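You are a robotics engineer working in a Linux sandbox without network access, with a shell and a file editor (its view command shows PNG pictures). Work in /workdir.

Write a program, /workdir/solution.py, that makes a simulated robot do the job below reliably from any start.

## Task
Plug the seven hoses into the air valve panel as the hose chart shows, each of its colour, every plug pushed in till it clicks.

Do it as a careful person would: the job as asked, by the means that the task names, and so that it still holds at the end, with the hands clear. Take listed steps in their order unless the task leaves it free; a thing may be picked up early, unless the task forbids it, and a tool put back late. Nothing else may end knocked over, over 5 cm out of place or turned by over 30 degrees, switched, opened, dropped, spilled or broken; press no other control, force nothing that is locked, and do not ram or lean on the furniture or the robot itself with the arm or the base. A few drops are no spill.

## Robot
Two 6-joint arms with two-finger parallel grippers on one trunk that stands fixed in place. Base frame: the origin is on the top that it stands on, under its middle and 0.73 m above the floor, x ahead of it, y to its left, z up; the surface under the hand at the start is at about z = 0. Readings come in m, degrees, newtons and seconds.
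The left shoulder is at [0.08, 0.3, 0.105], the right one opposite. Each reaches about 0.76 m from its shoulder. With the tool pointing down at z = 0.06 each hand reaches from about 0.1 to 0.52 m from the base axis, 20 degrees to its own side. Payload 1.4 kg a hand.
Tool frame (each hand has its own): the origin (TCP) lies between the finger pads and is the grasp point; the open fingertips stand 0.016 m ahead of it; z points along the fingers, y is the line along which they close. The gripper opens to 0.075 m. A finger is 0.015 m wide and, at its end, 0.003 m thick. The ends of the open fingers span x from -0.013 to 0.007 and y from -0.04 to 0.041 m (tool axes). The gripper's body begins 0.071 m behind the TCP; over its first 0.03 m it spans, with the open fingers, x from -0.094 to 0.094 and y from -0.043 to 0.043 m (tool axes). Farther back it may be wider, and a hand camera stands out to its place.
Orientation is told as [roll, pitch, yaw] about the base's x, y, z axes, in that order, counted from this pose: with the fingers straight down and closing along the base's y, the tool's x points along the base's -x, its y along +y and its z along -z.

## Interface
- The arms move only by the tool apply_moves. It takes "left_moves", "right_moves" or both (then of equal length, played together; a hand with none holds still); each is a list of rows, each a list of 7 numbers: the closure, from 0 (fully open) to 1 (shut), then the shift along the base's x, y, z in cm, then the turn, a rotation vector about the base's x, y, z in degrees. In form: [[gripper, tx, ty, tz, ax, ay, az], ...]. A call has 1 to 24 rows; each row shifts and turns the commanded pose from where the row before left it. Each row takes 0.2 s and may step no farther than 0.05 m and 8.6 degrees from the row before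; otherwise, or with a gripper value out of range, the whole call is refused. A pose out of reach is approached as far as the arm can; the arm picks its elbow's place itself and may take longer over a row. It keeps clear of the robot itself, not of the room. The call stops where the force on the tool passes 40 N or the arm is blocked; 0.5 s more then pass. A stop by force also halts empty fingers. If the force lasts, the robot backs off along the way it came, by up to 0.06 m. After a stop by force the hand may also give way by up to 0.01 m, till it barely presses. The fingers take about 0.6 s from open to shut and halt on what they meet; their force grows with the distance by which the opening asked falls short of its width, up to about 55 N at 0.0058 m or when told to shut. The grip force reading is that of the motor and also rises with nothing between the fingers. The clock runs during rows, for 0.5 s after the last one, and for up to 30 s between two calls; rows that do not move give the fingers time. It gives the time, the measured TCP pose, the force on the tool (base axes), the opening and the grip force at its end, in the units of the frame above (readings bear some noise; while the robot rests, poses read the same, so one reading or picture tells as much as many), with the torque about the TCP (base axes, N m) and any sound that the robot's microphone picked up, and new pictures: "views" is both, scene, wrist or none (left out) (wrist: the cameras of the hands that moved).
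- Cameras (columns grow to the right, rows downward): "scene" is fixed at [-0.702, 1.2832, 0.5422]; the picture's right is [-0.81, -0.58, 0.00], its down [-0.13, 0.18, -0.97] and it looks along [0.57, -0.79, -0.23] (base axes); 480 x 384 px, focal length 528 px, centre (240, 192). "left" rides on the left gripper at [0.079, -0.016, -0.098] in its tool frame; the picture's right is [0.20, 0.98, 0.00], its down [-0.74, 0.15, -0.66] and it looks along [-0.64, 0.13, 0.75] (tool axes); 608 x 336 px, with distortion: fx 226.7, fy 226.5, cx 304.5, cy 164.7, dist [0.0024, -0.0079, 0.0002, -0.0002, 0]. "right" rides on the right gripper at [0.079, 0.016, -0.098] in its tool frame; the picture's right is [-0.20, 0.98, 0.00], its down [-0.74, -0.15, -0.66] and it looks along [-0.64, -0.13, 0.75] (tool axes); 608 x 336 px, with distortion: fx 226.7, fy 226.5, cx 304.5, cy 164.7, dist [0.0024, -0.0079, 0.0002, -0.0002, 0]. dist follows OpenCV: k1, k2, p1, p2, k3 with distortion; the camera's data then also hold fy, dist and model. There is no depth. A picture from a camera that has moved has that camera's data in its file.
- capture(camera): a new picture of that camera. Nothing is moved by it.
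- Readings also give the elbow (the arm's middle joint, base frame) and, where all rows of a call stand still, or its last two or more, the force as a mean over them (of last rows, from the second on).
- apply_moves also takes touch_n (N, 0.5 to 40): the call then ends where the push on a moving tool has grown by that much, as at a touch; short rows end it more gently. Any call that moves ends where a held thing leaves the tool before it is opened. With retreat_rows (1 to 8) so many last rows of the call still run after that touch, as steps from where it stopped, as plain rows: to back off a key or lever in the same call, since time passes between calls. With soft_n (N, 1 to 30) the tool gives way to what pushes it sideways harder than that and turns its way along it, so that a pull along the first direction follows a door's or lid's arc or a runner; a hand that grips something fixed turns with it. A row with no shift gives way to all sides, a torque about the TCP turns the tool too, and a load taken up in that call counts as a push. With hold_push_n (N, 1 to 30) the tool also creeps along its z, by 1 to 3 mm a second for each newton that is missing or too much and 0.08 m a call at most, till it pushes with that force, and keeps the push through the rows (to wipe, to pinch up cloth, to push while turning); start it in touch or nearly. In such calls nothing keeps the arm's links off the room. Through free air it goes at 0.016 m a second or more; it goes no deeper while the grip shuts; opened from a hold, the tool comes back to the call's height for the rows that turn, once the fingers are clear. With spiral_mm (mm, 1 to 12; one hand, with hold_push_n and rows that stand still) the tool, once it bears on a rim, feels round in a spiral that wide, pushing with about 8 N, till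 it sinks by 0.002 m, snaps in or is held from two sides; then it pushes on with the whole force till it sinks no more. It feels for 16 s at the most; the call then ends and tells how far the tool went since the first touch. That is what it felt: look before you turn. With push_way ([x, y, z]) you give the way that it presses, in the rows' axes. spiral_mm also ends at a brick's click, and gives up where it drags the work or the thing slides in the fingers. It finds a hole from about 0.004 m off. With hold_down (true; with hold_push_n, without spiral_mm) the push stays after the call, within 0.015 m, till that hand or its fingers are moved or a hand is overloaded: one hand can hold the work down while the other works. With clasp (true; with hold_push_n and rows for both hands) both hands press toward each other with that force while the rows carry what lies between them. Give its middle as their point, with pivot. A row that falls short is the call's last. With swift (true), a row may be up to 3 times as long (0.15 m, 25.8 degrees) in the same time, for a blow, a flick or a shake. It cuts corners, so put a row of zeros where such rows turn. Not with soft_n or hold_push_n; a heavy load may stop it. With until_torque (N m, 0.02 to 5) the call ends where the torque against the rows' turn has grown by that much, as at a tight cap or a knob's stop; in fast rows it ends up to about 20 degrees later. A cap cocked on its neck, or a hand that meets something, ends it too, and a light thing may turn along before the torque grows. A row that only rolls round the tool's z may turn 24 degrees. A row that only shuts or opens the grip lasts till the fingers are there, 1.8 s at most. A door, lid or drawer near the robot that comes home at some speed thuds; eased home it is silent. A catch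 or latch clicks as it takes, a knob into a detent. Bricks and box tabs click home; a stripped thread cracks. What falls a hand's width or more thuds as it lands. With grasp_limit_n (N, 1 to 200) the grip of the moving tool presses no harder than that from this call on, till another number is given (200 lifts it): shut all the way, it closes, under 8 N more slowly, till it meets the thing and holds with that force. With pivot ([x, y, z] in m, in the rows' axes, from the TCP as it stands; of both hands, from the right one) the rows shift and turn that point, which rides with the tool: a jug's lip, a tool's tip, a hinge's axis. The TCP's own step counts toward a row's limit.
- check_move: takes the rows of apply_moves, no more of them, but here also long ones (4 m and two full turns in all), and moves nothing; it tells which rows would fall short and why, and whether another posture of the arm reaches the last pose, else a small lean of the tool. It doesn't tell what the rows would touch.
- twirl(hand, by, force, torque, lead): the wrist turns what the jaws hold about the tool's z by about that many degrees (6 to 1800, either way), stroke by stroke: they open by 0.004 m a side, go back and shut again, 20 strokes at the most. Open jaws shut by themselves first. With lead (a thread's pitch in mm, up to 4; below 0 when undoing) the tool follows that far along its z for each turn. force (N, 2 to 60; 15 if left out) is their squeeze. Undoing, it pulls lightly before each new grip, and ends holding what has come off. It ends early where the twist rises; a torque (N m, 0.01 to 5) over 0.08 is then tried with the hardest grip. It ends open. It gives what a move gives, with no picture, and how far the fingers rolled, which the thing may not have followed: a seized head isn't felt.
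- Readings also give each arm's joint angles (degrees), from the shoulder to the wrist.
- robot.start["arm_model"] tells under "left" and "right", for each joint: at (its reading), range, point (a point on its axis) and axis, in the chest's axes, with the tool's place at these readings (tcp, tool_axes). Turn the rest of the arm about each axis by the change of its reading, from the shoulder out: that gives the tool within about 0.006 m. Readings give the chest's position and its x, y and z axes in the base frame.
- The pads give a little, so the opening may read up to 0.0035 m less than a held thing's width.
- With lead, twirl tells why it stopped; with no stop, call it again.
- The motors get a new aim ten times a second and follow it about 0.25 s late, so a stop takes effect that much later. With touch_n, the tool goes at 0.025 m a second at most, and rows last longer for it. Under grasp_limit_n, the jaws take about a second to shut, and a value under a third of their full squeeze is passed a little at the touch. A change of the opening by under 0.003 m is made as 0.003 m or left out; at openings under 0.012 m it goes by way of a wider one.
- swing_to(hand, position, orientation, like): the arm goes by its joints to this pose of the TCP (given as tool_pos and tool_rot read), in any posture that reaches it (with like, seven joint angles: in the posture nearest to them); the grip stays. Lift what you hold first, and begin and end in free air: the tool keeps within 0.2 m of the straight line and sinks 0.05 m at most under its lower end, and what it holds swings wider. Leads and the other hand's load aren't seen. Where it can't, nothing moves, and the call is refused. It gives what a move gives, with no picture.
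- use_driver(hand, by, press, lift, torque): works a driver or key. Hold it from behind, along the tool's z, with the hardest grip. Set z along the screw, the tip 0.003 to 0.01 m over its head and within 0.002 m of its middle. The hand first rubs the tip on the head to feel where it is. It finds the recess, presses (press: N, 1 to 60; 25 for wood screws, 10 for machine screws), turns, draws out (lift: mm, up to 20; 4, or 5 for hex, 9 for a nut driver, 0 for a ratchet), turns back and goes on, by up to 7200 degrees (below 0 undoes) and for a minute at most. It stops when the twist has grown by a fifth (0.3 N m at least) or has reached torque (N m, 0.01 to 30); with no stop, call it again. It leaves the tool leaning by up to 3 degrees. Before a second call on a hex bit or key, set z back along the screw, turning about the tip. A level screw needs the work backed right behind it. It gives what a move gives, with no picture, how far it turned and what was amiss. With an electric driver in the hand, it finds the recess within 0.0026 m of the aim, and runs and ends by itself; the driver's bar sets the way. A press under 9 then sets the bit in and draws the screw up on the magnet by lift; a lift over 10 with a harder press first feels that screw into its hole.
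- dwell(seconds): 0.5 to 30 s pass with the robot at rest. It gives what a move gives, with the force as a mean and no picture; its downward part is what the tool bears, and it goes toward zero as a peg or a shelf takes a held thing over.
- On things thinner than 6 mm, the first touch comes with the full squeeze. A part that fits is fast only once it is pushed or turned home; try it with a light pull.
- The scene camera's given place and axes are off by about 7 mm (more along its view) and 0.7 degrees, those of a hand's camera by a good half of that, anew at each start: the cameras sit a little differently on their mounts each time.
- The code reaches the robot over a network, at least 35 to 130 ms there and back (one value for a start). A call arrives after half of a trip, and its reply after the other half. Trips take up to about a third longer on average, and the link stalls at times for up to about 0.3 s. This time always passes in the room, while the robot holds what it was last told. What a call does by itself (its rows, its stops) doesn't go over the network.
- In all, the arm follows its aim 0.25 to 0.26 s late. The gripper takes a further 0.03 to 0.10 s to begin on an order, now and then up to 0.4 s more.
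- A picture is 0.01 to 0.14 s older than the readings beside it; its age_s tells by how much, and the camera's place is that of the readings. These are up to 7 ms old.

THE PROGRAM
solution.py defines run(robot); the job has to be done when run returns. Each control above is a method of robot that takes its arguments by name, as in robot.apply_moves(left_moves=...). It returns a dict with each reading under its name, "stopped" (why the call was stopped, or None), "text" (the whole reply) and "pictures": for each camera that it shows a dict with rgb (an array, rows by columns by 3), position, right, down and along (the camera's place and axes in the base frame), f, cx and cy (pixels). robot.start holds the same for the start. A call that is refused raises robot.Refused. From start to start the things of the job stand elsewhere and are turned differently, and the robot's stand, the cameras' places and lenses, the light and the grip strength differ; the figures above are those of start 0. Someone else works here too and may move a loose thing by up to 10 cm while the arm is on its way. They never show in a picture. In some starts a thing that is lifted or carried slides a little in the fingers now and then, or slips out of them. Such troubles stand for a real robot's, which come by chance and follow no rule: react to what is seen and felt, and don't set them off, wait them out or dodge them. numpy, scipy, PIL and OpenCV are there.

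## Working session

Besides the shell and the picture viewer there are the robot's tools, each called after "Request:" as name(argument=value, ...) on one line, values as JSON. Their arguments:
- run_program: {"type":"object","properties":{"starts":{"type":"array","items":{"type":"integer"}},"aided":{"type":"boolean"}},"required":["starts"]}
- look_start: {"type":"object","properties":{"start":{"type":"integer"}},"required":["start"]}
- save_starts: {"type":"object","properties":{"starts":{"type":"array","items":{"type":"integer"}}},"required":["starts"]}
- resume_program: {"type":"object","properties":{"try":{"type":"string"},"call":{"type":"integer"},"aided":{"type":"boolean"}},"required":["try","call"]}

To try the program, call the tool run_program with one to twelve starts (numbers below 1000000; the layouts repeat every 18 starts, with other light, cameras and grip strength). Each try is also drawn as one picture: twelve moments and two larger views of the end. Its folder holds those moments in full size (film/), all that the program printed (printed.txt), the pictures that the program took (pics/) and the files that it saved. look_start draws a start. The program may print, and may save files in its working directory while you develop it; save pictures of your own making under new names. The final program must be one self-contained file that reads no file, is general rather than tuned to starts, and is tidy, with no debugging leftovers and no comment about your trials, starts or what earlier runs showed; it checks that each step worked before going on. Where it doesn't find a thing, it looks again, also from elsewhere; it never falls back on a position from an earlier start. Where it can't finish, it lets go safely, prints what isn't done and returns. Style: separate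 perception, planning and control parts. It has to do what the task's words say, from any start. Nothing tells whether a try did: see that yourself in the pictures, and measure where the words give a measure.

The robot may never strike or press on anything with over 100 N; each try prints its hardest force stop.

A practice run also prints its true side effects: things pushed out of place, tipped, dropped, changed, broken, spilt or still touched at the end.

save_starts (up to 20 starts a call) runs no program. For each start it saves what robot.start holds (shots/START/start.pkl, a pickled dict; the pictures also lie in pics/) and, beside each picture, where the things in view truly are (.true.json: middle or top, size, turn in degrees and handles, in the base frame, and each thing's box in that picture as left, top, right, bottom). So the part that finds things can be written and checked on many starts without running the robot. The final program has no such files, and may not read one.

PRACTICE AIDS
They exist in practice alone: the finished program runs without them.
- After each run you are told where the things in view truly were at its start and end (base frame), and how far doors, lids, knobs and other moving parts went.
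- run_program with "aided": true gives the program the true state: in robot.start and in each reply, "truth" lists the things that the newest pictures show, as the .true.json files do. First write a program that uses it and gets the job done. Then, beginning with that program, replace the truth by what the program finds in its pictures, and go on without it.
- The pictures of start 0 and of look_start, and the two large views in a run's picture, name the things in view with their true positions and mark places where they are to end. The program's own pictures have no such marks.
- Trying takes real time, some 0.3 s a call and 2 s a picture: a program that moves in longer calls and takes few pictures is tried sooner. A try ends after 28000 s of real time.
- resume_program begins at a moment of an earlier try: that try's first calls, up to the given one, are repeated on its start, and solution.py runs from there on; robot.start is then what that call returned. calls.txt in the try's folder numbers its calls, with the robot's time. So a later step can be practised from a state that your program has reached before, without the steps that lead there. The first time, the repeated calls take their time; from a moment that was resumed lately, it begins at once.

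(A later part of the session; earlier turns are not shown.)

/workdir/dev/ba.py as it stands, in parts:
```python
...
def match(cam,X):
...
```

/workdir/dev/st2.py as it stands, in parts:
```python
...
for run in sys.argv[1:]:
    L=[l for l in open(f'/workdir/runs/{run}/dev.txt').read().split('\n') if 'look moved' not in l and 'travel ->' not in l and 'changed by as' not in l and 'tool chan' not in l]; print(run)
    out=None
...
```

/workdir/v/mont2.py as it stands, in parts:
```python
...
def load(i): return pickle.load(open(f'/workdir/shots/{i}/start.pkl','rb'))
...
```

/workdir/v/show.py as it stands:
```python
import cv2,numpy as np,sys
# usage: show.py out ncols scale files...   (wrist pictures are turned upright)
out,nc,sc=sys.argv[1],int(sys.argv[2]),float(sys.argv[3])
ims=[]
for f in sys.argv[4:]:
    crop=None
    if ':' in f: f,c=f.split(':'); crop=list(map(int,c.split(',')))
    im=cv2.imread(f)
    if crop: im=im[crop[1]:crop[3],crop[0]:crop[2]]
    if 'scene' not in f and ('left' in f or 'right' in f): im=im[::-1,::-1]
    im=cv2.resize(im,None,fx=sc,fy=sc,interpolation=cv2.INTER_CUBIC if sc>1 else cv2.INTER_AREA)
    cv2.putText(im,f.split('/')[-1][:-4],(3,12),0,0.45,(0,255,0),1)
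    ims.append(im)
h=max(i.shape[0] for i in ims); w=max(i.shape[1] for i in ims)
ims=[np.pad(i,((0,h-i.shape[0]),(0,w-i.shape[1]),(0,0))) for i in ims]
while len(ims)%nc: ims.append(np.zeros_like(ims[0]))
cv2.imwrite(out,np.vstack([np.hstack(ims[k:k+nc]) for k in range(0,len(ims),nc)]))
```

```bash
cd /workdir; cat dev/trace.py dev/mk.sh; cat dev/st5.py; python3 - <<'E'
import pickle
s=pickle.load(open('shots/0/start.pkl','rb'))
print(s['arm_model']['left']['range'])
E
```

```text
# ---------------- dev harness ----------------
import pickle, time, traceback, os, sys, types
np.set_printoptions(suppress=True, precision=1, linewidth=220)
SPY=None; T0=time.time(); DEPTH=[0]; D=math.degrees
def log(*a):
    with open('dev.txt','a') as f: print('[%d]'%(SPY.n if SPY else 0)+' '*DEPTH[0],*a,file=f)
class Spy:
    def __init__(s,robot,n0=0):
        s.r=robot; s.start=robot.start; s.Refused=robot.Refused; s.n=n0; s.truth=[]; s.t=0; s.pics=0; s.last=None
    def __getattr__(s,name):
        if name.startswith('__'): raise AttributeError(name)
        f=getattr(s.r,name)
        def g(**k):
            try: r=f(**k)
            except s.Refused as e: log('REFUSED',e); raise
            s.n+=1; s.t=r.get('time_s',s.t)
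            if name=='capture': s.truth=r.get('truth',[]); s.pics+=1; cv2.imwrite('p%04d_%s.jpg'%(s.n,k['camera']),r["pictures"][k["camera"]]['rgb'][...,2::-1],[1,92])
            if r.get('stopped'): log('STOP',r['stopped'][:70])
            for l in r['text'].split('\n'):
                if not l.startswith(('left_','right_','time_s','chest','stopped','left joints','right joints')) and 'stops so far' not in l and name!='capture' and l.strip(): log('>',l[:200])
            return r
        return g
    def __reduce__(s): return (dict,())
def hs(h): return 'none' if h is None else 'p%s phi %.0f along %.1f'%(h.p*1000,D(hold_angle(h)),hold_place(h)*1000)
def ps(p): return 'none' if p is None else '%s %s ax%s sc %.2f'%(p.colour,(p.pose.p*1000).round(),(p.axis*10),p.score)
def near_truth(colour,x):
    P=[t for t in SPY.truth if t['name']==colour+' hose plug']
    if not P: return None
    return min(P,key=lambda t:np.linalg.norm(np.array(t['centre'])-x))
def ts(colour,pose):
    x=pose.apply(UP*0.0031); t=near_truth(colour,x)
    return '' if t is None else '| truth d%s tilt %s (est %.0f)'%(((np.array(t['centre'])-x)*1000).round(),t['tilt'],D(math.acos(min(1,abs(pose.R[2,2])))))
def wrap(owner,name,before=None,after=None):
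    f=owner[name] if isinstance(owner,dict) else getattr(owner,name)
    def g(*a,**k):
        if before: log(name,before(*a,**k))
        DEPTH[0]+=1; t=time.time()
        try: r=f(*a,**k)
        except Trouble as e:
            if not hasattr(e,'said'): e.said=1; log('TROUBLE',name,e)
            raise
        finally: DEPTH[0]-=1
        if after: log(name,'->',after(r,*a,**k),'(%.1fs)'%(time.time()-t) if time.time()-t>1.5 else '')
        return r
    if isinstance(owner,dict): owner[name]=g
    else: setattr(owner,name,g)
def tl(T): return '%s h %.0f lean %.0f'%((T.p*1000).round(),D(math.atan2(-T.R[0,1],T.R[1,1])),D(math.acos(min(1,-T.R[2,2]))))
def tipof(h,i): return ((h.arm.tool@h.held).apply(UP*STEM_END)-h.world.mouth(i.socket))*1000
def save_ck(job,*a):
    JOB[0]=job; vp={s:h.viewpoints for s,h in job.hands.items()}
    for h in job.hands.values(): h.viewpoints=None; h.arm.reply=None
    pickle.dump(job,open('ck_%d.pkl'%SPY.n,'wb'))
    if not os.path.exists('lens.pkl'): pickle.dump({s:v.lens for s,v in vp.items()},open('lens.pkl','wb'))
    for s,h in job.hands.items(): h.viewpoints=vp[s]
    return '==== %s sim %.0f real %.0f pics %d'%(a,SPY.t,time.time()-T0,SPY.pics)
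G=globals()
_fhp=fit_held_plug
def fit_held_plug(view,colour,expected,miss):
    h=JOB[0].hands[JOB[0].active]; v=copy.copy(view); v.grey=v.colours=None; v.horizon=v.horizon>0
    with open('held.pkl','ab') as f: pickle.dump((SPY.n,h.side,v,colour,expected,h.arm.tool,SPY.truth,h.arm.width),f)
    r=_fhp(view,colour,expected,miss)
    if not r[1] and abs(hold_angle(expected)-1.45)<0.5: log('UNCLEAR',hs(r[0]))
    return r
JOB=[None]
wrap(Job,'plug_in',save_ck)
wrap(Job,'find_panel',None,lambda r,j:'%d views %s'%(len(r),j.calibration.state[:3]*1000))
wrap(Job,'survey',None,lambda r,j,*a,**k:'%s dot %s'%([len(j.world.loose(c)) for c in COLOURS],j.world.dot is not None))
wrap(Job,'scan',None,lambda r,j,*a:ps(r.plug)+(ts(r.colour,r.plug.pose) if r.plug else '')+' views %d sure %d'%(len(r.views),r.sure))
wrap(Hand,'brush',lambda h,m,w:w)
wrap(Hand,'gauge',None,lambda r,*a:r)
wrap(Hand,'draw_out',None,lambda r,*a:r)
wrap(G,'find_plugs',None,lambda r,v,*a:'%d views: '%len(v)+'; '.join(ps(p) for p in r))
wrap(Hand,'take',lambda h,g,t:'%s %s | %s | tool %s o %.0f'%(g.side,ps(g.plug),hs(g.held),tl(g.tool),g.opening*1000),lambda r,h,*a:'%s w %.1f'%(hs(h.held),h.arm.width*1000))
wrap(Hand,'unplug',lambda h,g,n,t:'%s from %d | %s | tool %s'%(g.side,n,hs(g.held),tl(g.tool)),lambda r,h,*a:'%s w %.1f'%(hs(h.held),h.arm.width*1000))
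wrap(Job,'inspect',lambda j:'',lambda r,j:sorted(j.world.seated))
wrap(G,'plug_share',None,lambda r,v,c,p:'%s %s %s'%(c,(p.p*1000).round(),r))
_hrun=Hand.run
def _hr(h,path,*o):
    try: _hrun(h,path,*o)
    except Trouble:
        log('HELD UP q',h.arm.q,'goal',path[-1],'from',path[0],len(path),repr(h.arm.reply['text'][:900])); raise
Hand.run=_hr
wrap(Hand,'find_again',None,lambda r,h,g,drop=0:'%s %s drop %.1f err %s %s'%(r,ps(g.plug),drop*1000,(g.tool.p-h.arm.tool.p)*1000,ts(g.plug.colour,g.plug.pose)))
wrap(Hand,'measure_held',None,lambda r,h,*a:'%s w %.1f %s'%(hs(h.held),h.arm.width*1000,ts(h.grasp.plug.colour,h.arm.tool@h.held)))
wrap(Hand,'stand_up',lambda h,s,t:'%s sense %d slope %.0f end %.0f'%((s.spot[:2]*1000).round(),s.sense,D(s.slope),D(s.angle)))
wrap(Hand,'insert',lambda h,i,t:'%d %s land %s'%(i.socket,tl(i.tool(h.world,h.held)),None if i.landing is None else (i.landing*1000).round()),lambda r,*a:r)
def tl2(h): return np.degrees((h.arm.tool@h.held).R[:2,2])
INS=[None]
_ins=Hand.insert
def _i2(h,i,t): INS[0]=i; return _ins(h,i,t)
Hand.insert=_i2
wrap(Hand,'press',None,lambda r,h,e,s,*a:'%s tip %s tilt %s F %s w %.1f'%(s[-1][:2],tipof(h,INS[0]),tl2(h),h.arm.force,h.arm.width*1000))
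NN=[0]
_nd=Arm.nudge
def _n2(a,p,t):
    NN[0]+=1; q,l,T=a.q,a.lead,a.tool; _nd(a,p,t)
    with open('nudge.pkl','ab') as f: pickle.dump((SPY.n,a.side,q,l,a.goal,a.lead,a.q,t,a.tool.apply(T.local(p))-p),f)
Arm.nudge=_n2
def _dp(h,*d):
    a=tipof(h,INS[0]); r=_dip(h,*d); log('dip after %d nudges from %s to %s tilt %s F %s'%(NN[0],a,tipof(h,INS[0]),tl2(h),h.arm.force)); NN[0]=0; return r
_dip=Hand.dip; Hand.dip=_dp
def _sp(r,h):
    d=h.arm.tool.twist_to(r[1]); x=h.held.apply(UP*STEM_END)
    with open('flex.pkl','ab') as f: pickle.dump((h.side,h.arm.q,h.arm.tool,r[1],x,h.arm.force,h.arm.goal,h.arm.load,h.arm.lead),f)
    return 'flex %s rot %s F %s'%((r[1].apply(x)-h.tip)*1000,np.degrees(d[3:]),h.arm.force)
wrap(Hand,'see_pressed',None,_sp)
_look=Hand.look
def look(h):
    x=np.array([0,0,0.045]); a=h.arm.tool.apply(x); v=_look(h); d=(h.arm.tool.apply(x)-a)*1000
    if h.held is not None: log('look moved',d)
    return v
Hand.look=look
wrap(Hand,'put_down',lambda h,T,t:'none' if T is None else tl(T))
wrap(Hand,'travel',None,lambda r,h,T,*a,**k:'%s %s F %s'%(h.side,tl(T),h.arm.force))
for n in ('run','glide','joints'): wrap(Hand,n)
_run=run
def run(robot):
    global SPY
    m=types.ModuleType('<run_path>'); m.__dict__.update(globals()); sys.modules['<run_path>']=m
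    SPY=Spy(robot,RESUME[1] if RESUME else 0)
    try:
        if not RESUME: _run(SPY)
        else:
            job=pickle.load(open('/workdir/runs/%s/ck_%d.pkl'%RESUME,'rb')); job.robot=SPY
            lens=pickle.load(open('/workdir/runs/%s/lens.pkl'%RESUME[0],'rb'))
            for s,h in job.hands.items(): h.arm.__dict__.setdefault('pops',0); h.arm.robot=SPY; h.viewpoints=Viewpoints(job.world,s,lens[s])
            job.prepare=lambda:None
            del job.prepare; Job.prepare=lambda j:None
            job.run(); job.finish()
    except Stop: log('stopped by harness')
    except Exception: log(traceback.format_exc()); print(traceback.format_exc()[-400:])
    log('END sim %.0f real %.0f pics %d'%(SPY.t,time.time()-T0,SPY.pics))
class Stop(BaseException): pass
COUNT=[0]
_plug_in=Job.plug_in
def _limited(*a):
    COUNT[0]+=1
    if COUNT[0]>LIMIT: save_ck(a[0]); raise Stop
    return _plug_in(*a)
Job.plug_in=_limited
#!/bin/bash
# mk.sh LIMIT [run call] : build solution.py with the tracer
cd /workdir; cat src/*.py dev/trace.py > solution.py
if [ -n "$2" ]; then echo "LIMIT=$1; RESUME=('$2',$3)" >> solution.py; else echo "LIMIT=$1; RESUME=None" >> solution.py; fi
python3 -c "import ast;ast.parse(open('/workdir/solution.py').read())"; python3 -m pyflakes src/../solution.py 2>/dev/null | grep undefined
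exit 0
exec(open('/workdir/dev/lib.py').read())
import re
def vec(s): return np.array(s.split(),float)
rows=[]
for run in sys.argv[1:]:
    txt=open(f'/workdir/runs/{run}/dev.txt').read(); B=re.split(r'(?m)^(?=\[\d+\] plug_in ====)',txt)[1:]
    panel=None
    for blk in B:
        tk=re.search(r'take (l|r)\w+ (\w+) \[([^]]*)\] ax\[([^]]*)\].*phi (\S+).*tool \[[^]]*\] h (\S+) lean (\S+) o (\d+)',blk)
        if not tk or 'scan ->' not in blk: continue
        n0=int(re.match(r'\[(\d+)',blk)[1])
        if panel is None: panel=loadck(f'{run}/ck_{n0}.pkl').calibration.panel
        f=vec(tk[3])*MM; ax=unit(vec(tk[4])); edge=box_distance(panel.local([f]),np.r_[PLATE,-1,1][None])[0,0]
        t=re.search(r'TROUBLE (\w+) (.*)',blk); res='ok'
        if t:
            pre=blk[:t.start()]; st=re.findall(r'(?m)^\[\d+\]  (take [lr]|take ->|stand_up|insert \d)',pre)[-1].split()[0]
            res=st[:2]+':'+next((b for a,b in (('close on','close'),('sit well','sit'),('keeps','keeps'),('longer','gone'),('held up','held'),('did not turn','noturn'),('has moved','moved'),('get down','down'),('slipped','slip'),('upright','noplan'),('reach','reach'),('go into','noins')) if a in t[2]),t[2])
        cl=heading(math.radians(float(tk[6]))+math.pi/2)
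        rows.append(dict(run=run[-2:],n=n0,c=tk[2][0],z=f[2]*1000,tilt=math.degrees(math.asin(-ax[2])),edge=edge*1000,phi=int(tk[5]),lean=int(tk[7]),o=int(tk[8]),res=res))
pickle.dump(rows,open('/tmp/rows.pkl','wb'))
import collections
def cls(r):
    post='hang' if r['tilt']>50 else 'slant' if r['tilt']>22 else 'flat'
    where='onplate' if r['edge']<-3 else 'edge' if r['edge']<17 else 'near' if r['edge']<40 else 'free'
    return post,where
T=collections.defaultdict(list)
for r in rows: T[cls(r)].append(r)
for k in sorted(T):
    R=T[k]; print(k,len(R),'ok',sum(r['res']=='ok' for r in R))
    for lo,hi in ((0,15),(15,30),(30,90)):
        S=[r for r in R if lo<=r['lean']<hi]
        if S: print('     lean',lo,dict(collections.Counter(r['res'] for r in S).most_common()))
[[-148.0, 173.0], [-88.0, 118.0], [0.0, 0.0], [2.0, 175.0], [-88.0, 88.0], [2.0, 178.0], [-118.0, 118.0]]
```

```bash
cd /workdir; cat v/p.sh; R=$(ls runs | grep -E '^03[3-5]_start'); python3 dev/st5.py $R > /dev/null; python3 - <<'E'
import pickle
rows=pickle.load(open('/tmp/rows.pkl','rb'))
for r in rows:
    if r['tilt']>22: print(r['run'],r['n'],r['c'],'z%.0f tilt%.0f edge%.0f phi%d lean%d o%d'%(r['z'],r['tilt'],r['edge'],r['phi'],r['lean'],r['o']),r['res'])
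E
ls runs | tail -32
```

```text
#!/bin/bash
# p.sh run ncols scale crop calls... 
r=$(ls -d /workdir/runs/$1* | head -1); nc=$2; sc=$3; crop=$4; shift 4; f=""
for n in "$@"; do p=$(ls $r/p*.jpg | awk -v n=$n -F/ 'substr($NF,2,4)+0>=n{print;exit}'); if [ "$crop" = "-" ]; then f="$f $p"; else f="$f $p:$crop"; fi; done
python3 /workdir/v/show.py /workdir/v/a.png $nc $sc $f
19 421 b z26 tilt86 edge9 phi100 lean14 o30 ta:gone
19 430 b z20 tilt43 edge14 phi140 lean27 o30 ok
19 514 b z21 tilt45 edge9 phi150 lean23 o30 st:noturn
19 617 b z24 tilt58 edge-0 phi120 lean16 o30 in:held
19 648 b z15 tilt27 edge5 phi150 lean53 o30 st:sit
21 910 b z18 tilt37 edge14 phi170 lean37 o30 in:noins
21 1515 b z22 tilt52 edge-1 phi120 lean23 o30 st:sit
21 1716 b z53 tilt40 edge-54 phi140 lean11 o30 ta:moved
21 1735 b z48 tilt33 edge-57 phi140 lean8 o30 ta:gone
21 1751 b z29 tilt49 edge-57 phi120 lean11 o30 st:slip
21 2025 b z17 tilt33 edge60 phi150 lean9 o30 st:noturn
22 52 r z21 tilt47 edge-7 phi150 lean22 o30 ok
22 468 b z20 tilt43 edge47 phi140 lean4 o30 st:noplan
22 1045 b z15 tilt28 edge8 phi140 lean51 o30 ta:keeps
22 1072 b z20 tilt27 edge1 phi150 lean32 o30 ta:keeps
22 1229 b z13 tilt24 edge10 phi150 lean24 o30 st:noplan
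22 1693 b z16 tilt31 edge14 phi160 lean20 o30 st:held
22 1849 b z17 tilt35 edge14 phi130 lean34 o30 ta:close
22 1866 b z13 tilt22 edge17 phi160 lean29 o30 in:noins
23 487 b z24 tilt57 edge7 phi120 lean18 o30 st:noplan
23 862 b z26 tilt56 edge25 phi120 lean8 o30 ok
23 940 b z25 tilt70 edge20 phi120 lean16 o30 ok
23 1231 b z18 tilt38 edge8 phi60 lean23 o30 ta:close
23 1245 b z13 tilt22 edge8 phi150 lean46 o30 ok
27 49 r z16 tilt31 edge3 phi160 lean11 o30 ok
27 782 b z34 tilt73 edge2 phi100 lean10 o30 ta:close
27 804 b z26 tilt85 edge8 phi100 lean15 o30 ok
27 939 b z18 tilt38 edge6 phi160 lean32 o30 ta:close
27 969 b z17 tilt35 edge7 phi130 lean39 o30 in:held
27 1137 b z28 tilt25 edge7 phi0 lean26 o30 ok
29 46 r z19 tilt39 edge11 phi130 lean11 o30 ok
29 1256 b z26 tilt86 edge17 phi100 lean12 o30 in:sit
29 1347 b z27 tilt42 edge-5 phi150 lean12 o30 ta:moved
29 1363 b z25 tilt34 edge-6 phi160 lean14 o30 ta:moved
29 1410 b z17 tilt34 edge25 phi160 lean24 o30 ta:close
29 1538 b z20 tilt43 edge59 phi130 lean7 o30 ta:close
29 1716 b z25 tilt64 edge6 phi120 lean13 o30 in:held
29 1823 b z14 tilt25 edge6 phi0 lean52 o30 ok
29 2227 b z18 tilt37 edge39 phi140 lean8 o30 in:sit
29 2351 b z26 tilt74 edge6 phi100 lean21 o30 ta:close
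29 2385 b z26 tilt81 edge6 phi100 lean14 o30 ta:moved
29 2548 b z16 tilt31 edge12 phi140 lean23 o30 in:held
29 2653 b z72 tilt34 edge10 phi160 lean16 o30 ta:close
29 2694 b z13 tilt23 edge56 phi60 lean41 o30 in:slip
29 2828 b z23 tilt53 edge-1 phi130 lean14 o30 ta:keeps
29 2852 b z22 tilt51 edge-2 phi130 lean24 o30 ta:close
29 2871 b z23 tilt54 edge-1 phi130 lean16 o30 ta:down
31 100 r z20 tilt22 edge-59 phi10 lean28 o21 ta:keeps
31 128 r z22 tilt26 edge-56 phi10 lean30 o30 ta:close
31 140 r z21 tilt24 edge-59 phi10 lean29 o30 ta:keeps
31 249 r z92 tilt25 edge-12 phi160 lean9 o30 st:noturn
31 663 b z33 tilt70 edge-14 phi100 lean10 o30 ta:close
31 689 b z34 tilt82 edge-4 phi100 lean9 o30 ok
31 770 b z23 tilt57 edge36 phi120 lean4 o30 in:noins
31 1150 b z17 tilt34 edge7 phi10 lean29 o21 ta:keeps
33 706 b z23 tilt31 edge-19 phi10 lean24 o30 ta:down
33 723 b z23 tilt31 edge-19 phi10 lean29 o21 ta:noplan
33 748 b z17 tilt23 edge34 phi170 lean13 o30 ok
33 836 b z34 tilt81 edge-1 phi100 lean6 o30 in:noins
33 1128 b z26 tilt87 edge17 phi110 lean19 o30 ok
026_start2
026_start5
027_start1
027_start2
027_start4
028_start1
028_start4
029_start1
029_start4
030_start0
030_start16
030_start2
030_start5
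031_start0
031_start16
031_start2
031_start5
032_start10
033_start36
033_start38
033_start46
033_start52
034_start19
034_start23
035_start19
035_start21
035_start22
035_start23
035_start27
035_start29
035_start31
035_start33
```

```bash
cd /workdir; cat > dev/blk.py <<'E'
import re,sys
# blk.py RUN call [width]: compact print of one plug_in block
def show(run,n,w=170):
    txt=open(f'/workdir/runs/{run}/dev.txt').read()
    for blk in re.split(r'(?m)^(?=\[\d+\] plug_in ====)',txt)[1:]:
        if int(re.match(r'\[(\d+)',blk)[1])==n:
            for l in blk.split('\n'):
                if any(k in l for k in ('find_plugs','plug_share','look moved','see_pressed','dip after','travel ->','plug_in ====')) and 'ALL' not in sys.argv: continue
                l=re.sub(r'\s+',' ',l).replace('[ ','[').replace('. ',' ').replace('.]',']')
                if l.strip(): print(l[:w])
run=sys.argv[1]
for n in sys.argv[2:]:
    if n!='ALL': print('=====',run,n); show(run,int(n))
E
python3 - <<'E'
import pickle
rows=pickle.load(open('/tmp/rows.pkl','rb'))
for r in rows:
    if r['res'] in('st:sit',): print(r['run'],r['n'],r['c'],'z%.0f tilt%.0f edge%.0f phi%d lean%d o%d'%(r['z'],r['tilt'],r['edge'],r['phi'],r['lean'],r['o']),r['res'])
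E
python3 dev/blk.py 035_start19 514 617 648; python3 dev/blk.py 035_start22 468
```

```text
19 648 b z15 tilt27 edge5 phi150 lean53 o30 st:sit
21 1222 b z8 tilt7 edge11 phi160 lean26 o30 st:sit
21 1515 b z22 tilt52 edge-1 phi120 lean23 o30 st:sit
21 2272 b z7 tilt2 edge69 phi170 lean10 o30 st:sit
21 2333 b z11 tilt18 edge87 phi160 lean6 o30 st:sit
22 775 b z7 tilt-0 edge11 phi170 lean30 o21 st:sit
22 1112 b z8 tilt-9 edge22 phi170 lean19 o30 st:sit
22 1274 b z12 tilt21 edge72 phi160 lean11 o30 st:sit
23 549 b z7 tilt-1 edge12 phi150 lean33 o30 st:sit
23 602 b z7 tilt-1 edge18 phi170 lean18 o30 st:sit
23 683 b z7 tilt-1 edge12 phi170 lean17 o30 st:sit
23 708 b z7 tilt-1 edge10 phi160 lean25 o30 st:sit
23 982 b z7 tilt-3 edge10 phi150 lean42 o21 st:sit
23 1022 b z7 tilt1 edge23 phi170 lean18 o30 st:sit
23 1052 b z7 tilt-3 edge13 phi170 lean19 o30 st:sit
23 1110 b z12 tilt-4 edge22 phi150 lean40 o30 st:sit
23 1155 b z10 tilt-0 edge17 phi160 lean28 o30 st:sit
27 463 y z7 tilt1 edge19 phi170 lean18 o30 st:sit
29 1951 b z8 tilt-8 edge19 phi170 lean23 o30 st:sit
31 472 y z10 tilt-1 edge177 phi170 lean11 o30 st:sit
31 878 b z7 tilt1 edge11 phi170 lean36 o21 st:sit
33 965 b z8 tilt8 edge17 phi170 lean20 o30 st:sit
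===== 035_start19 514
[518] scan -> blue [243 26 21] ax[-6.7 2.1 -7.1] sc 0.96| truth d[-0 1 -0] tilt 45 (est 44) views 2 sure 1 (13.6s)
[520] take left blue [243 26 21] ax[-6.7 2.1 -7.1] sc 0.96 | p[-9 0 16] phi 150 along -11.0 | tool [247 21 38] h 178 lean 23 o 30
[523] find_again -> True blue [243 26 19] ax[-6.5 2.2 -7.3] sc 0.96 drop 0.0 err [10.9 5.3 -47.1] | truth d[0 0 1] tilt 45 (est 43) 
[527] find_again -> True blue [249 25 18] ax[-4 0.5 -9.2] sc 0.96 drop 0.0 err [0.9 0.7 0.4] | truth d[-7 2 3] tilt 45 (est 24) 
[529] take -> p[-2.7 0 16.8] phi 133 along -6.8 w 11.8 (28.8s)
[529] stand_up [-105 131] sense 1 slope 55 end 80
[532] measure_held -> p[-1.3 0 15.3] phi 133 along -4.8 w 11.8 | truth d[5 0 1] tilt 55 (est 35) 
[538] TROUBLE stand_up the plug did not turn between the fingers
[538] put_down [164 29 70] h -120 lean 0
===== 035_start19 617
[626] scan -> blue [308 -154 24] ax[4.7 -2.5 -8.5] sc 0.75| truth d[-3 -0 -0] tilt 29 (est 32) views 4 sure 1 (37.4s)
[626] take right blue [308 -154 24] ax[4.7 -2.5 -8.5] sc 0.75 | p[-5 0 20] phi 120 along -11.0 | tool [301 -154 43] h -55 lean 16 o 30
[628] find_again -> True blue [306 -156 24] ax[3.2 -3.6 -8.8] sc 0.75 drop 0.0 err [6.9 7.7 -44.6] | truth d[0 2 -0] tilt 29 (est 29) (1.5s)
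[630] STOP stopped in row 4 (right hand): the force on the tool changed by as muc
[631] find_again -> True blue [306 -154 23] ax[3.9 -3.1 -8.7] sc 0.75 drop 0.8 err [1 1.5 -5 ] | truth d[-1 0 1] tilt 29 (est 30) 
[633] take -> p[-3.8 -0 25 ] phi 119 along -14.7 w 11.5 (22.8s)
[633] stand_up [-105 -108] sense 1 slope 70 end 80
[635] measure_held -> p[-2.8 0 23.2] phi 119 along -12.7 w 11.5 | truth d[0 1 -3] tilt 17 (est 20) 
[641] measure_held -> p[4.3 -0.2 25.3] phi 76 along -15.3 w 11.8 | truth d[-0 -0 -1] tilt 5 (est 6) 
[641] insert 3 [283 -24 77] h 76 lean 14 land None
[643] HELD UP q [48 17.3 90 69.9 91.4 -28.2] goal [50 16.4 89.6 64.1 81.9 -27.7] from [43.5 5.9 100.8 70.2 94.7 40.6] 13 "time_s: 1148.7\nleft_tool_pos: [0.219, 0.4507, 0
[643] TROUBLE run the right arm was held up
[643] put_down [331 -240 70] h -30 lean 0
[645] HELD UP q [17.5 0.2 115.2 55.8 90.3 42.9] goal [6.3 12.4 103.7 66.7 88.3 33.6] from [48 17.3 83.3 76.6 91.4 -28.2] 12 "time_s: 1156.0\nleft_tool_pos: [0.219, 0.4507
[645] TROUBLE run the right arm was held up
===== 035_start19 648
[654] scan -> blue [309 -159 15] ax[8.3 -3.2 -4.6] sc 0.89| truth d[-2 1 -0] tilt 61 (est 63) views 3 sure 1 (17.8s)
[654] take right blue [309 -159 15] ax[8.3 -3.2 -4.6] sc 0.89 | p[-9 0 16] phi 150 along -11.0 | tool [295 -162 26] h -60 lean 53 o 30
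[656] find_again -> True blue [308 -158 14] ax[8.1 -3.2 -4.8] sc 0.89 drop 0.0 err [16.1 22.8 -37.3] | truth d[-1 0 0] tilt 61 (est 61) 
[658] STOP stopped in row 5 (right hand): the force on the tool changed by as muc
[659] find_again -> True blue [311 -156 14] ax[8.2 -3.6 -4.5] sc 0.89 drop -2.7 err [7.3 4.9 -1.6] | truth d[-3 -2 0] tilt 61 (est 63) 
[662] STOP stopped in row 5 (right hand): the force on the tool changed by as muc
[663] find_again -> True blue [313 -156 15] ax[8.1 -4.2 -4.1] sc 0.89 drop -5.7 err [6.4 6.3 1.4] | truth d[-5 -2 -1] tilt 61 (est 66) 
[666] STOP stopped in row 3 (right hand): the force on the tool changed by as muc
[667] find_again -> True blue [307 -155 14] ax[7.9 -3.7 -4.9] sc 0.89 drop 1.2 err [-1.5 2.5 -6.3] | truth d[-0 -2 1] tilt 60 (est 61) 
[669] take -> p[-5 -0 21] phi 145 along -10.6 w 12.2 (31.8s)
[669] stand_up [-97 -162] sense 1 slope 40 end 80
[672] measure_held -> p[-5 0 21] phi 145 along -10.6 w 12.2 | truth d[1 1 -1] tilt 50 (est 50) 
[678] TROUBLE measure_held the plug does not sit well in the fingers
[678] put_down [363 -236 70] h -30 lean 0
===== 035_start22 468
[477] scan -> blue [202 31 20] ax[-3.5 6.4 -6.9] sc 0.61| truth d[1 2 0] tilt 45 (est 46) views 4 sure 1 (34.4s)
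[478] take right blue [202 31 20] ax[-3.5 6.4 -6.9] sc 0.61 | p[-7.9 0 17.6] phi 140 along -11.0 | tool [205 25 38] h 118 lean 4 o 30
[481] find_again -> True blue [196 36 20] ax[-5.1 7 -5.1] sc 0.61 drop 0.0 err [2.7 0.1 -45.8] | truth d[7 -3 -0] tilt 45 (est 59) 
[484] find_again -> True blue [201 31 19] ax[-2.6 6.6 -7 ] sc 0.61 drop 0.0 err [-0.4 -1.8 2.2] | truth d[1 1 1] tilt 48 (est 45) (1.6s)
[486] take -> p[-2.4 -0 16.5] phi 126 along -6.5 w 11.5 (27.7s)
[486] stand_up [-105 -36] sense 1 slope 55 end 90
[488] measure_held -> p[-2.4 0 16.5] phi 126 along -6.5 w 11.5 | truth d[1 2 1] tilt 39 (est 35) 
[494] UNCLEAR p[-2.5 0 19.9] phi 113 along -9.8
[494] measure_held -> p[-2.5 0 19.9] phi 113 along -9.8 w 11.5 | truth d[-2 2 3] tilt 17 (est 22) 
[494] stand_up [-105 -36] sense 1 slope 70 end 90
[496] measure_held -> p[-2.5 0 19.9] phi 113 along -9.8 w 11.5 | truth d[-2 1 4] tilt 17 (est 21) 
[502] UNCLEAR p[-3.1 0 20.8] phi 113 along -10.9
[502] measure_held -> p[-3.1 0 20.8] phi 113 along -10.9 w 11.5 | truth d[-3 1 5] tilt 17 (est 21) 
[502] stand_up [-105 -36] sense 1 slope 70 end 90
[504] measure_held -> p[-3.1 0 20.8] phi 113 along -10.9 w 11.5 | truth d[-3 1 5] tilt 16 (est 20) 
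[510] UNCLEAR p[-3.2 0 20.8] phi 113 along -10.9
[510] measure_held -> p[-3.2 0 20.8] phi 113 along -10.9 w 11.5 | truth d[-3 1 4] tilt 17 (est 22) 
[510] put_down [161 51 70] h 90 lean 0
[514] TROUBLE plug_in the plug could not be brought upright
```

```bash
cd /workdir; python3 dev/blk.py 035_start23 549 602 1022 | cut -c1-150; python3 dev/blk.py 035_start21 2272 2333| cut -c1-150; v/p.sh 035_start22 2 1 - 484 488 494 502
```

```text
===== 035_start23 549
[553] scan -> blue [235 84 7] ax[4 9.2 0.2] sc 0.93| truth d[-1 1 0] tilt 90 (est 89) views 2 sure 1 (10.9s)
[553] take right blue [235 84 7] ax[4 9.2 0.2] sc 0.93 | p[-9 0 16] phi 150 along -11.0 | tool [226 71 16] h 66 lean 33 o 30
[555] find_again -> True blue [236 86 7] ax[3.9 9.2 0.3] sc 0.93 drop 0.0 err [2.2 2.4 -45.4] | truth d[-2 -1 0] tilt 90 (est 89) 
[557] STOP stopped in row 6 (right hand): the force on the tool changed by as muc
[558] find_again -> True blue [235 85 7] ax[3.8 9.2 0.2] sc 0.93 drop 0.5 err [0.7 -1.1 -6 ] | truth d[-1 -0 0] tilt 90 (est 89) 
[560] take -> p[-5.5 -0 20.5] phi 150 along -10.2 w 11.7 (18.7s)
[560] stand_up [-105 -36] sense 1 slope 25 end 70
[562] measure_held -> p[-3.8 0 19.5] phi 150 along -8.2 w 11.7 | truth d[0 2 -1] tilt 66 (est 66) 
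[568] TROUBLE measure_held the plug does not sit well in the fingers
[568] put_down [162 86 70] h 180 lean 0
[571] STOP stopped in row 6 (right hand): the force on the tool changed by as muc
===== 035_start23 602
[606] scan -> blue [229 107 7] ax[6.6 7.5 0.1] sc 0.96| truth d[-1 1 0] tilt 90 (est 89) views 2 sure 1 (14.2s)
[606] take left blue [229 107 7] ax[6.6 7.5 0.1] sc 0.96 | p[-10.3 0 12.4] phi 170 along -11.0 | tool [218 100 17] h 49 lean 18 o 30
[608] find_again -> True blue [229 108 7] ax[6.5 7.6 0.2] sc 0.96 drop 0.0 err [2.7 3.4 -45 ] | truth d[-1 0 0] tilt 90 (est 89) 
[610] STOP stopped in row 4 (left hand): the force on the tool changed by as much
[611] find_again -> True blue [227 107 6] ax[6.5 7.6 0.2] sc 0.96 drop 1.7 err [-1.2 -3 -5.6] | truth d[1 1 0] tilt 90 (est 89) 
[614] STOP stopped in row 3 (left hand): the force on the tool changed by as much
[615] find_again -> True blue [228 108 6] ax[6.6 7.5 0.2] sc 0.96 drop 1.5 err [-0.9 -1.7 -5.8] | truth d[-0 1 1] tilt 90 (est 89) 
[617] take -> p[-7.4 -0 16.4] phi 170 along -8.9 w 11.7 (28.5s)
[617] stand_up [-105 60] sense 1 slope 25 end 90
[619] measure_held -> p[-7.4 0 16.4] phi 170 along -8.9 w 11.7 | truth d[-1 1 -0] tilt 64 (est 65) 
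[625] TROUBLE measure_held the plug does not sit well in the fingers
[625] put_down [162 86 70] h -120 lean 0
===== 035_start23 1022
[1030] scan -> blue [224 116 7] ax[2.2 -9.7 -0.1] sc 0.76| truth d[-1 4 0] tilt 90 (est 90) views 4 sure 1 (30.2s)
[1030] take left blue [224 116 7] ax[2.2 -9.7 -0.1] sc 0.76 | p[-10.3 0 12.4] phi 170 along -11.0 | tool [219 127 17] h -77 lean 18 o 30
[1032] find_again -> True blue [224 117 7] ax[2.1 -9.8 -0.1] sc 0.76 drop 0.0 err [0 3.6 -41.7] | truth d[-1 3 0] tilt 90 (est 90) 
[1034] STOP stopped in row 4 (left hand): the force on the tool changed by as much
[1035] find_again -> True blue [224 118 7] ax[1.9 -9.8 0 ] sc 0.76 drop 1.0 err [0.3 -0.7 -5.4] | truth d[-0 2 0] tilt 90 (est 90) (2.1s)
[1037] take -> p[-10.5 -0 17.3] phi 171 along -11.9 w 11.7 (29.0s)
[1037] stand_up [-105 108] sense 1 slope 25 end 70
[1040] measure_held -> p[-10.5 0 17.3] phi 171 along -11.9 w 11.7 | truth d[-0 1 0] tilt 66 (est 66) 
[1046] TROUBLE measure_held the plug does not sit well in the fingers
[1046] put_down [175 56 70] h -90 lean 0
===== 035_start21 2272
[2276] scan -> blue [179 116 7] ax[-9.6 2.7 -0.3] sc 0.97| truth d[1 3 0] tilt 90 (est 88) views 2 sure 1 (16.6s)
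[2278] take right blue [179 116 7] ax[-9.6 2.7 -0.3] sc 0.97 | p[-10.3 0 12.4] phi 170 along -11.0 | tool [191 113 18] h 164 lean 10 o 30
[2281] find_again -> True blue [177 116 7] ax[-9.6 2.6 -0.3] sc 0.97 drop 0.0 err [0.5 2.5 -43.8] | truth d[3 2 0] tilt 90 (est 88) 
[2283] STOP stopped in row 5 (right hand): the force on the tool changed by as muc
[2284] find_again -> True blue [178 116 7] ax[-9.7 2.4 -0.3] sc 0.97 drop 3.5 err [-0.6 1.7 -4.1] | truth d[2 2 0] tilt 90 (est 89) 
[2286] take -> p[-10.4 -0 17.3] phi 170 along -11.9 w 12.2 (30.1s)
[2286] stand_up [-105 -60] sense 1 slope 25 end 80
[2289] measure_held -> p[-14.3 0 18 ] phi 170 along -15.9 w 12.2 | truth d[-4 3 5] tilt 67 (est 65) 
[2295] TROUBLE measure_held the plug does not sit well in the fingers
[2295] put_down [163 51 70] h 120 lean 0
===== 035_start21 2333
[2342] scan -> blue [161 64 11] ax[1.4 9.4 -3.1] sc 0.72| truth d[1 1 0] tilt 73 (est 72) views 4 sure 1 (51.9s)
[2342] take right blue [161 64 11] ax[1.4 9.4 -3.1] sc 0.72 | p[-9.8 0 14.3] phi 160 along -11.0 | tool [161 53 25] h 80 lean 6 o 30
[2344] find_again -> True blue [162 64 11] ax[1.6 9.1 -3.7] sc 0.72 drop 0.0 err [1.2 1.9 -43.5] | truth d[0 2 0] tilt 73 (est 68) (1.5s)
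[2347] find_again -> True blue [164 68 10] ax[1.8 9.5 -2.6] sc 0.72 drop 0.0 err [1.9 2.9 -3.3] | truth d[-1 2 1] tilt 72 (est 75) (1.8s)
[2351] find_again -> False blue [164 68 10] ax[1.8 9.5 -2.6] sc 0.72 drop 0.0 err [-1.2 1 -0.7] | truth d[0 4 0] tilt 75 (est 75) (1.7s)
[2353] take -> p[-7.8 0 14.4] phi 160 along -9.1 w 12.2 (48.4s)
[2353] stand_up [-105 -60] sense 1 slope 25 end 90
[2355] measure_held -> p[-12.6 0 13 ] phi 160 along -13.1 w 12.2 | truth d[0 2 -1] tilt 68 (est 65) 
[2361] TROUBLE measure_held the plug does not sit well in the fingers
[2361] put_down [175 81 70] h 90 lean 0
[2364] STOP stopped in row 7 (right hand): the force on the tool changed by as muc
```

View /workdir/v/a.png

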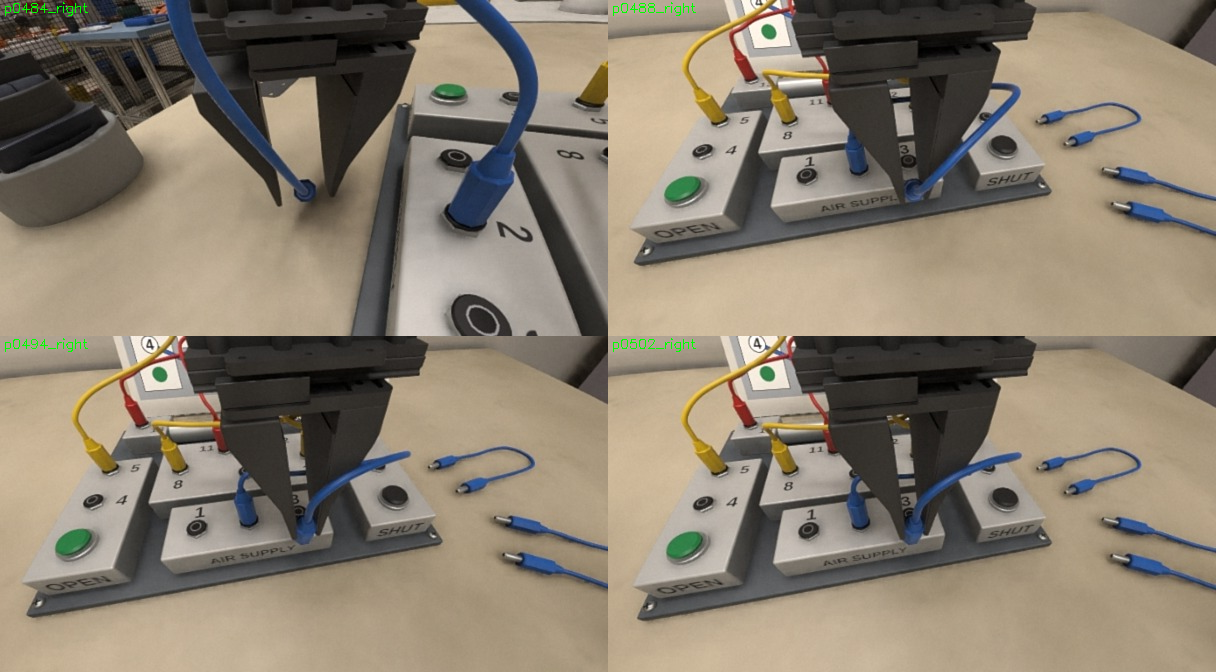

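```bash
cd /workdir; python3 v/show.py v/a.png 4 1 runs/035_start23/p0562_right.jpg:170,40,470,260 runs/035_start23/p0568_right.jpg:170,40,470,260 runs/035_start23/p0619_left.jpg:170,40,470,260 runs/035_start23/p0625_left.jpg:170,40,470,260 runs/035_start23/p1040_left.jpg:170,40,470,260 runs/035_start23/p1046_left.jpg:170,40,470,260 runs/035_start21/p2289_right.jpg:170,40,470,260 runs/035_start21/p2295_right.jpg:170,40,470,260 runs/035_start21/p2355_right.jpg:170,40,470,260 runs/035_start21/p2361_right.jpg:170,40,470,260 runs/035_start19/p0672_right.jpg:170,40,470,260 runs/035_start19/p0678_right.jpg:170,40,470,260
```

```text
(no output)
```

View /workdir/v/a.png

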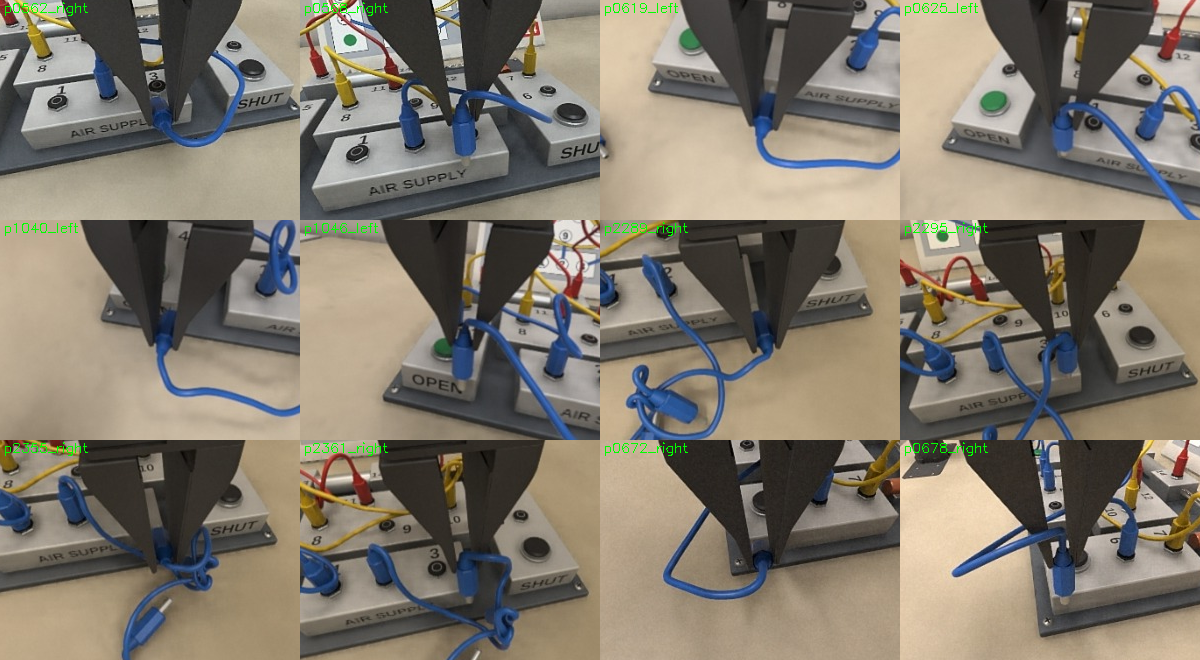

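```bash
cd /workdir; cat dev/st4.py; R=$(ls runs | grep -E '^03[3-5]_start'); python3 dev/st4.py $R | grep -E '^\S+ +\S+ +b|blue' | cut -c1-150 | head -50
```

```text
exec(open('/workdir/dev/lib.py').read())
import re
def vec(s): return np.array(s.split(),float)
rows=[]
for run in sys.argv[1:]:
    txt=open(f'/workdir/runs/{run}/dev.txt').read(); B=re.split(r'(?m)^(?=\[\d+\] plug_in ====)',txt)[1:]
    for blk,nxt in zip(B,B[1:]):
        ins=re.findall(r'insert (\d+) \[[^]]*\] h (\S+) lean \S+ land \[([^]]*)\]',blk); tk=re.search(r'take (l|r)\w+ (\w+) \[([^]]*)\] ax\[([^]]*)\].*phi (\S+).*tool \[[^]]*\] h (\S+)',blk)
        sc=re.search(r'scan -> \w+ \[([^]]*)\] ax\[([^]]*)\]',nxt)
        if not(ins and tk and sc and 'insert -> True' in blk): continue
        n0=int(re.match(r'\[(\d+)',blk)[1]); job=loadck(f'{run}/ck_{n0}.pkl'); w=job.world
        p=vec(tk[3])*MM; L=w.loose(tk[2])
        if not L: continue
        me=min(L,key=lambda q:np.linalg.norm(q.pose.p-p)); o=w.partner(me)
        if o is None or np.linalg.norm(me.pose.p-p)>0.01: continue
        h0=math.radians(float(tk[6])); sign=np.sign((o.pose.p-me.pose.p)@heading(h0+math.pi/2))
        s,h,land=int(ins[-1][0]),math.radians(float(ins[-1][1])),vec(ins[-1][2])*MM
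        nat=sign*heading(h+math.pi/2); m=w.mouth(s); f=vec(sc[1])*MM; ax=unit(vec(sc[2]))
        ang=lambda v:math.degrees(math.atan2(v[1],v[0])); wr=lambda a:(a+180)%360-180
        edge=box_distance(w.calibration.panel.local([f]),np.r_[PLATE,-1,1][None])[0,0]
        res='TROUBLE' in nxt
        rows.append((tk[2],wr(ang(nat)-ang(land-m)),'%s %4d %s s%-2d phi%4s nat-land %4.0f | found-land %4.0f dist %3.0f z %2.0f tilt %3.0f ax-radial %4.0f edge %3.0f %s'%(run[-2:],n0,tk[2][0],s,tk[5],wr(ang(nat)-ang(land-m)),wr(ang(f-m)-ang(land-m)),1000*np.linalg.norm((f-m)[:2]),f[2]*1000,math.degrees(math.asin(-ax[2])),wr(ang(ax)-ang(f-m)),edge*1000,'FAIL' if res else 'ok')))
for r in sorted(rows): print(r[2])
38 1135 b s3  phi 170 nat-land -106 | found-land  -14 dist  64 z 22 tilt  49 ax-radial   66 edge  10 ok
22 1662 b s6  phi 170 nat-land  -74 | found-land -126 dist 115 z 16 tilt  31 ax-radial   17 edge  11 FAIL
19  582 b s6  phi 170 nat-land  -58 | found-land  -16 dist  45 z 24 tilt  58 ax-radial   93 edge  -1 FAIL
23  906 b s3  phi 170 nat-land  -44 | found-land  -28 dist  59 z 25 tilt  70 ax-radial  -96 edge  20 ok
31  630 b s2  phi   0 nat-land  -19 | found-land   30 dist  87 z 33 tilt  70 ax-radial   25 edge -14 FAIL
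23  453 b s2  phi   0 nat-land  -19 | found-land   -9 dist  53 z 24 tilt  57 ax-radial  -94 edge   7 FAIL
22 1147 b s1  phi 160 nat-land  -13 | found-land  -82 dist  94 z  7 tilt  -1 ax-radial -148 edge  39 FAIL
19  388 b s2  phi 170 nat-land   -0 | found-land   -7 dist  52 z 26 tilt  86 ax-radial  177 edge   6 FAIL
27  749 b s2  phi 170 nat-land   12 | found-land  -13 dist  69 z 34 tilt  73 ax-radial  -48 edge   1 FAIL
36  567 b s2  phi   0 nat-land   19 | found-land  -20 dist  96 z 26 tilt  74 ax-radial    2 edge   5 FAIL
46  769 b s2  phi   0 nat-land   29 | found-land  -11 dist  71 z 26 tilt  82 ax-radial  -67 edge   4 ok
33 1094 b s6  phi 170 nat-land   31 | found-land   52 dist  72 z 26 tilt  87 ax-radial  -15 edge  17 ok
31  734 b s4  phi   0 nat-land   41 | found-land  -15 dist  77 z 23 tilt  57 ax-radial  -59 edge  35 FAIL
23  827 b s4  phi   0 nat-land   43 | found-land  -10 dist  68 z 26 tilt  56 ax-radial  -62 edge  24 ok
21 1479 b s4  phi 170 nat-land   44 | found-land  -19 dist  41 z 22 tilt  52 ax-radial  -76 edge   0 FAIL
52  742 b s4  phi   0 nat-land   44 | found-land    8 dist  63 z 26 tilt  77 ax-radial   94 edge  11 FAIL
29 1216 b s2  phi 170 nat-land   48 | found-land   84 dist  68 z 26 tilt  86 ax-radial -174 edge  17 FAIL
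22  432 b s2  phi 160 nat-land   57 | found-land   21 dist  81 z 20 tilt  43 ax-radial  -52 edge  44 FAIL
21  814 b s2  phi 170 nat-land   63 | found-land  136 dist  85 z 22 tilt  28 ax-radial  -57 edge -59 FAIL
27  897 b s1  phi 170 nat-land   76 | found-land   -8 dist  43 z 18 tilt  38 ax-radial  -81 edge   4 FAIL
36  683 b s1  phi 170 nat-land   76 | found-land   88 dist  46 z 35 tilt  83 ax-radial -142 edge  -2 FAIL
29 1676 b s4  phi 170 nat-land   86 | found-land   43 dist  51 z 25 tilt  64 ax-radial -102 edge   5 FAIL
33  673 b s2  phi   0 nat-land   95 | found-land   37 dist  83 z 23 tilt  31 ax-radial  -44 edge -24 FAIL
46  848 b s4  phi   0 nat-land  118 | found-land  -34 dist  55 z 17 tilt  30 ax-radial   48 edge  15 ok
31 1100 b s6  phi   0 nat-land  132 | found-land   30 dist  50 z 17 tilt  34 ax-radial  -74 edge   8 FAIL
46  918 b s6  phi   0 nat-land  135 | found-land   67 dist  53 z 25 tilt  62 ax-radial -108 edge   3 ok
19  477 b s1  phi 170 nat-land  137 | found-land   -4 dist  54 z 21 tilt  45 ax-radial  -58 edge   5 FAIL
36  813 b s6  phi 170 nat-land  138 | found-land   70 dist  53 z 25 tilt  65 ax-radial  -80 edge   0 ok
52  664 b s2  phi   0 nat-land  148 | found-land   18 dist  85 z 16 tilt  27 ax-radial  -52 edge   4 ok
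29 1790 b s6  phi   0 nat-land  151 | found-land   22 dist  46 z 14 tilt  25 ax-radial  -56 edge   6 ok
```

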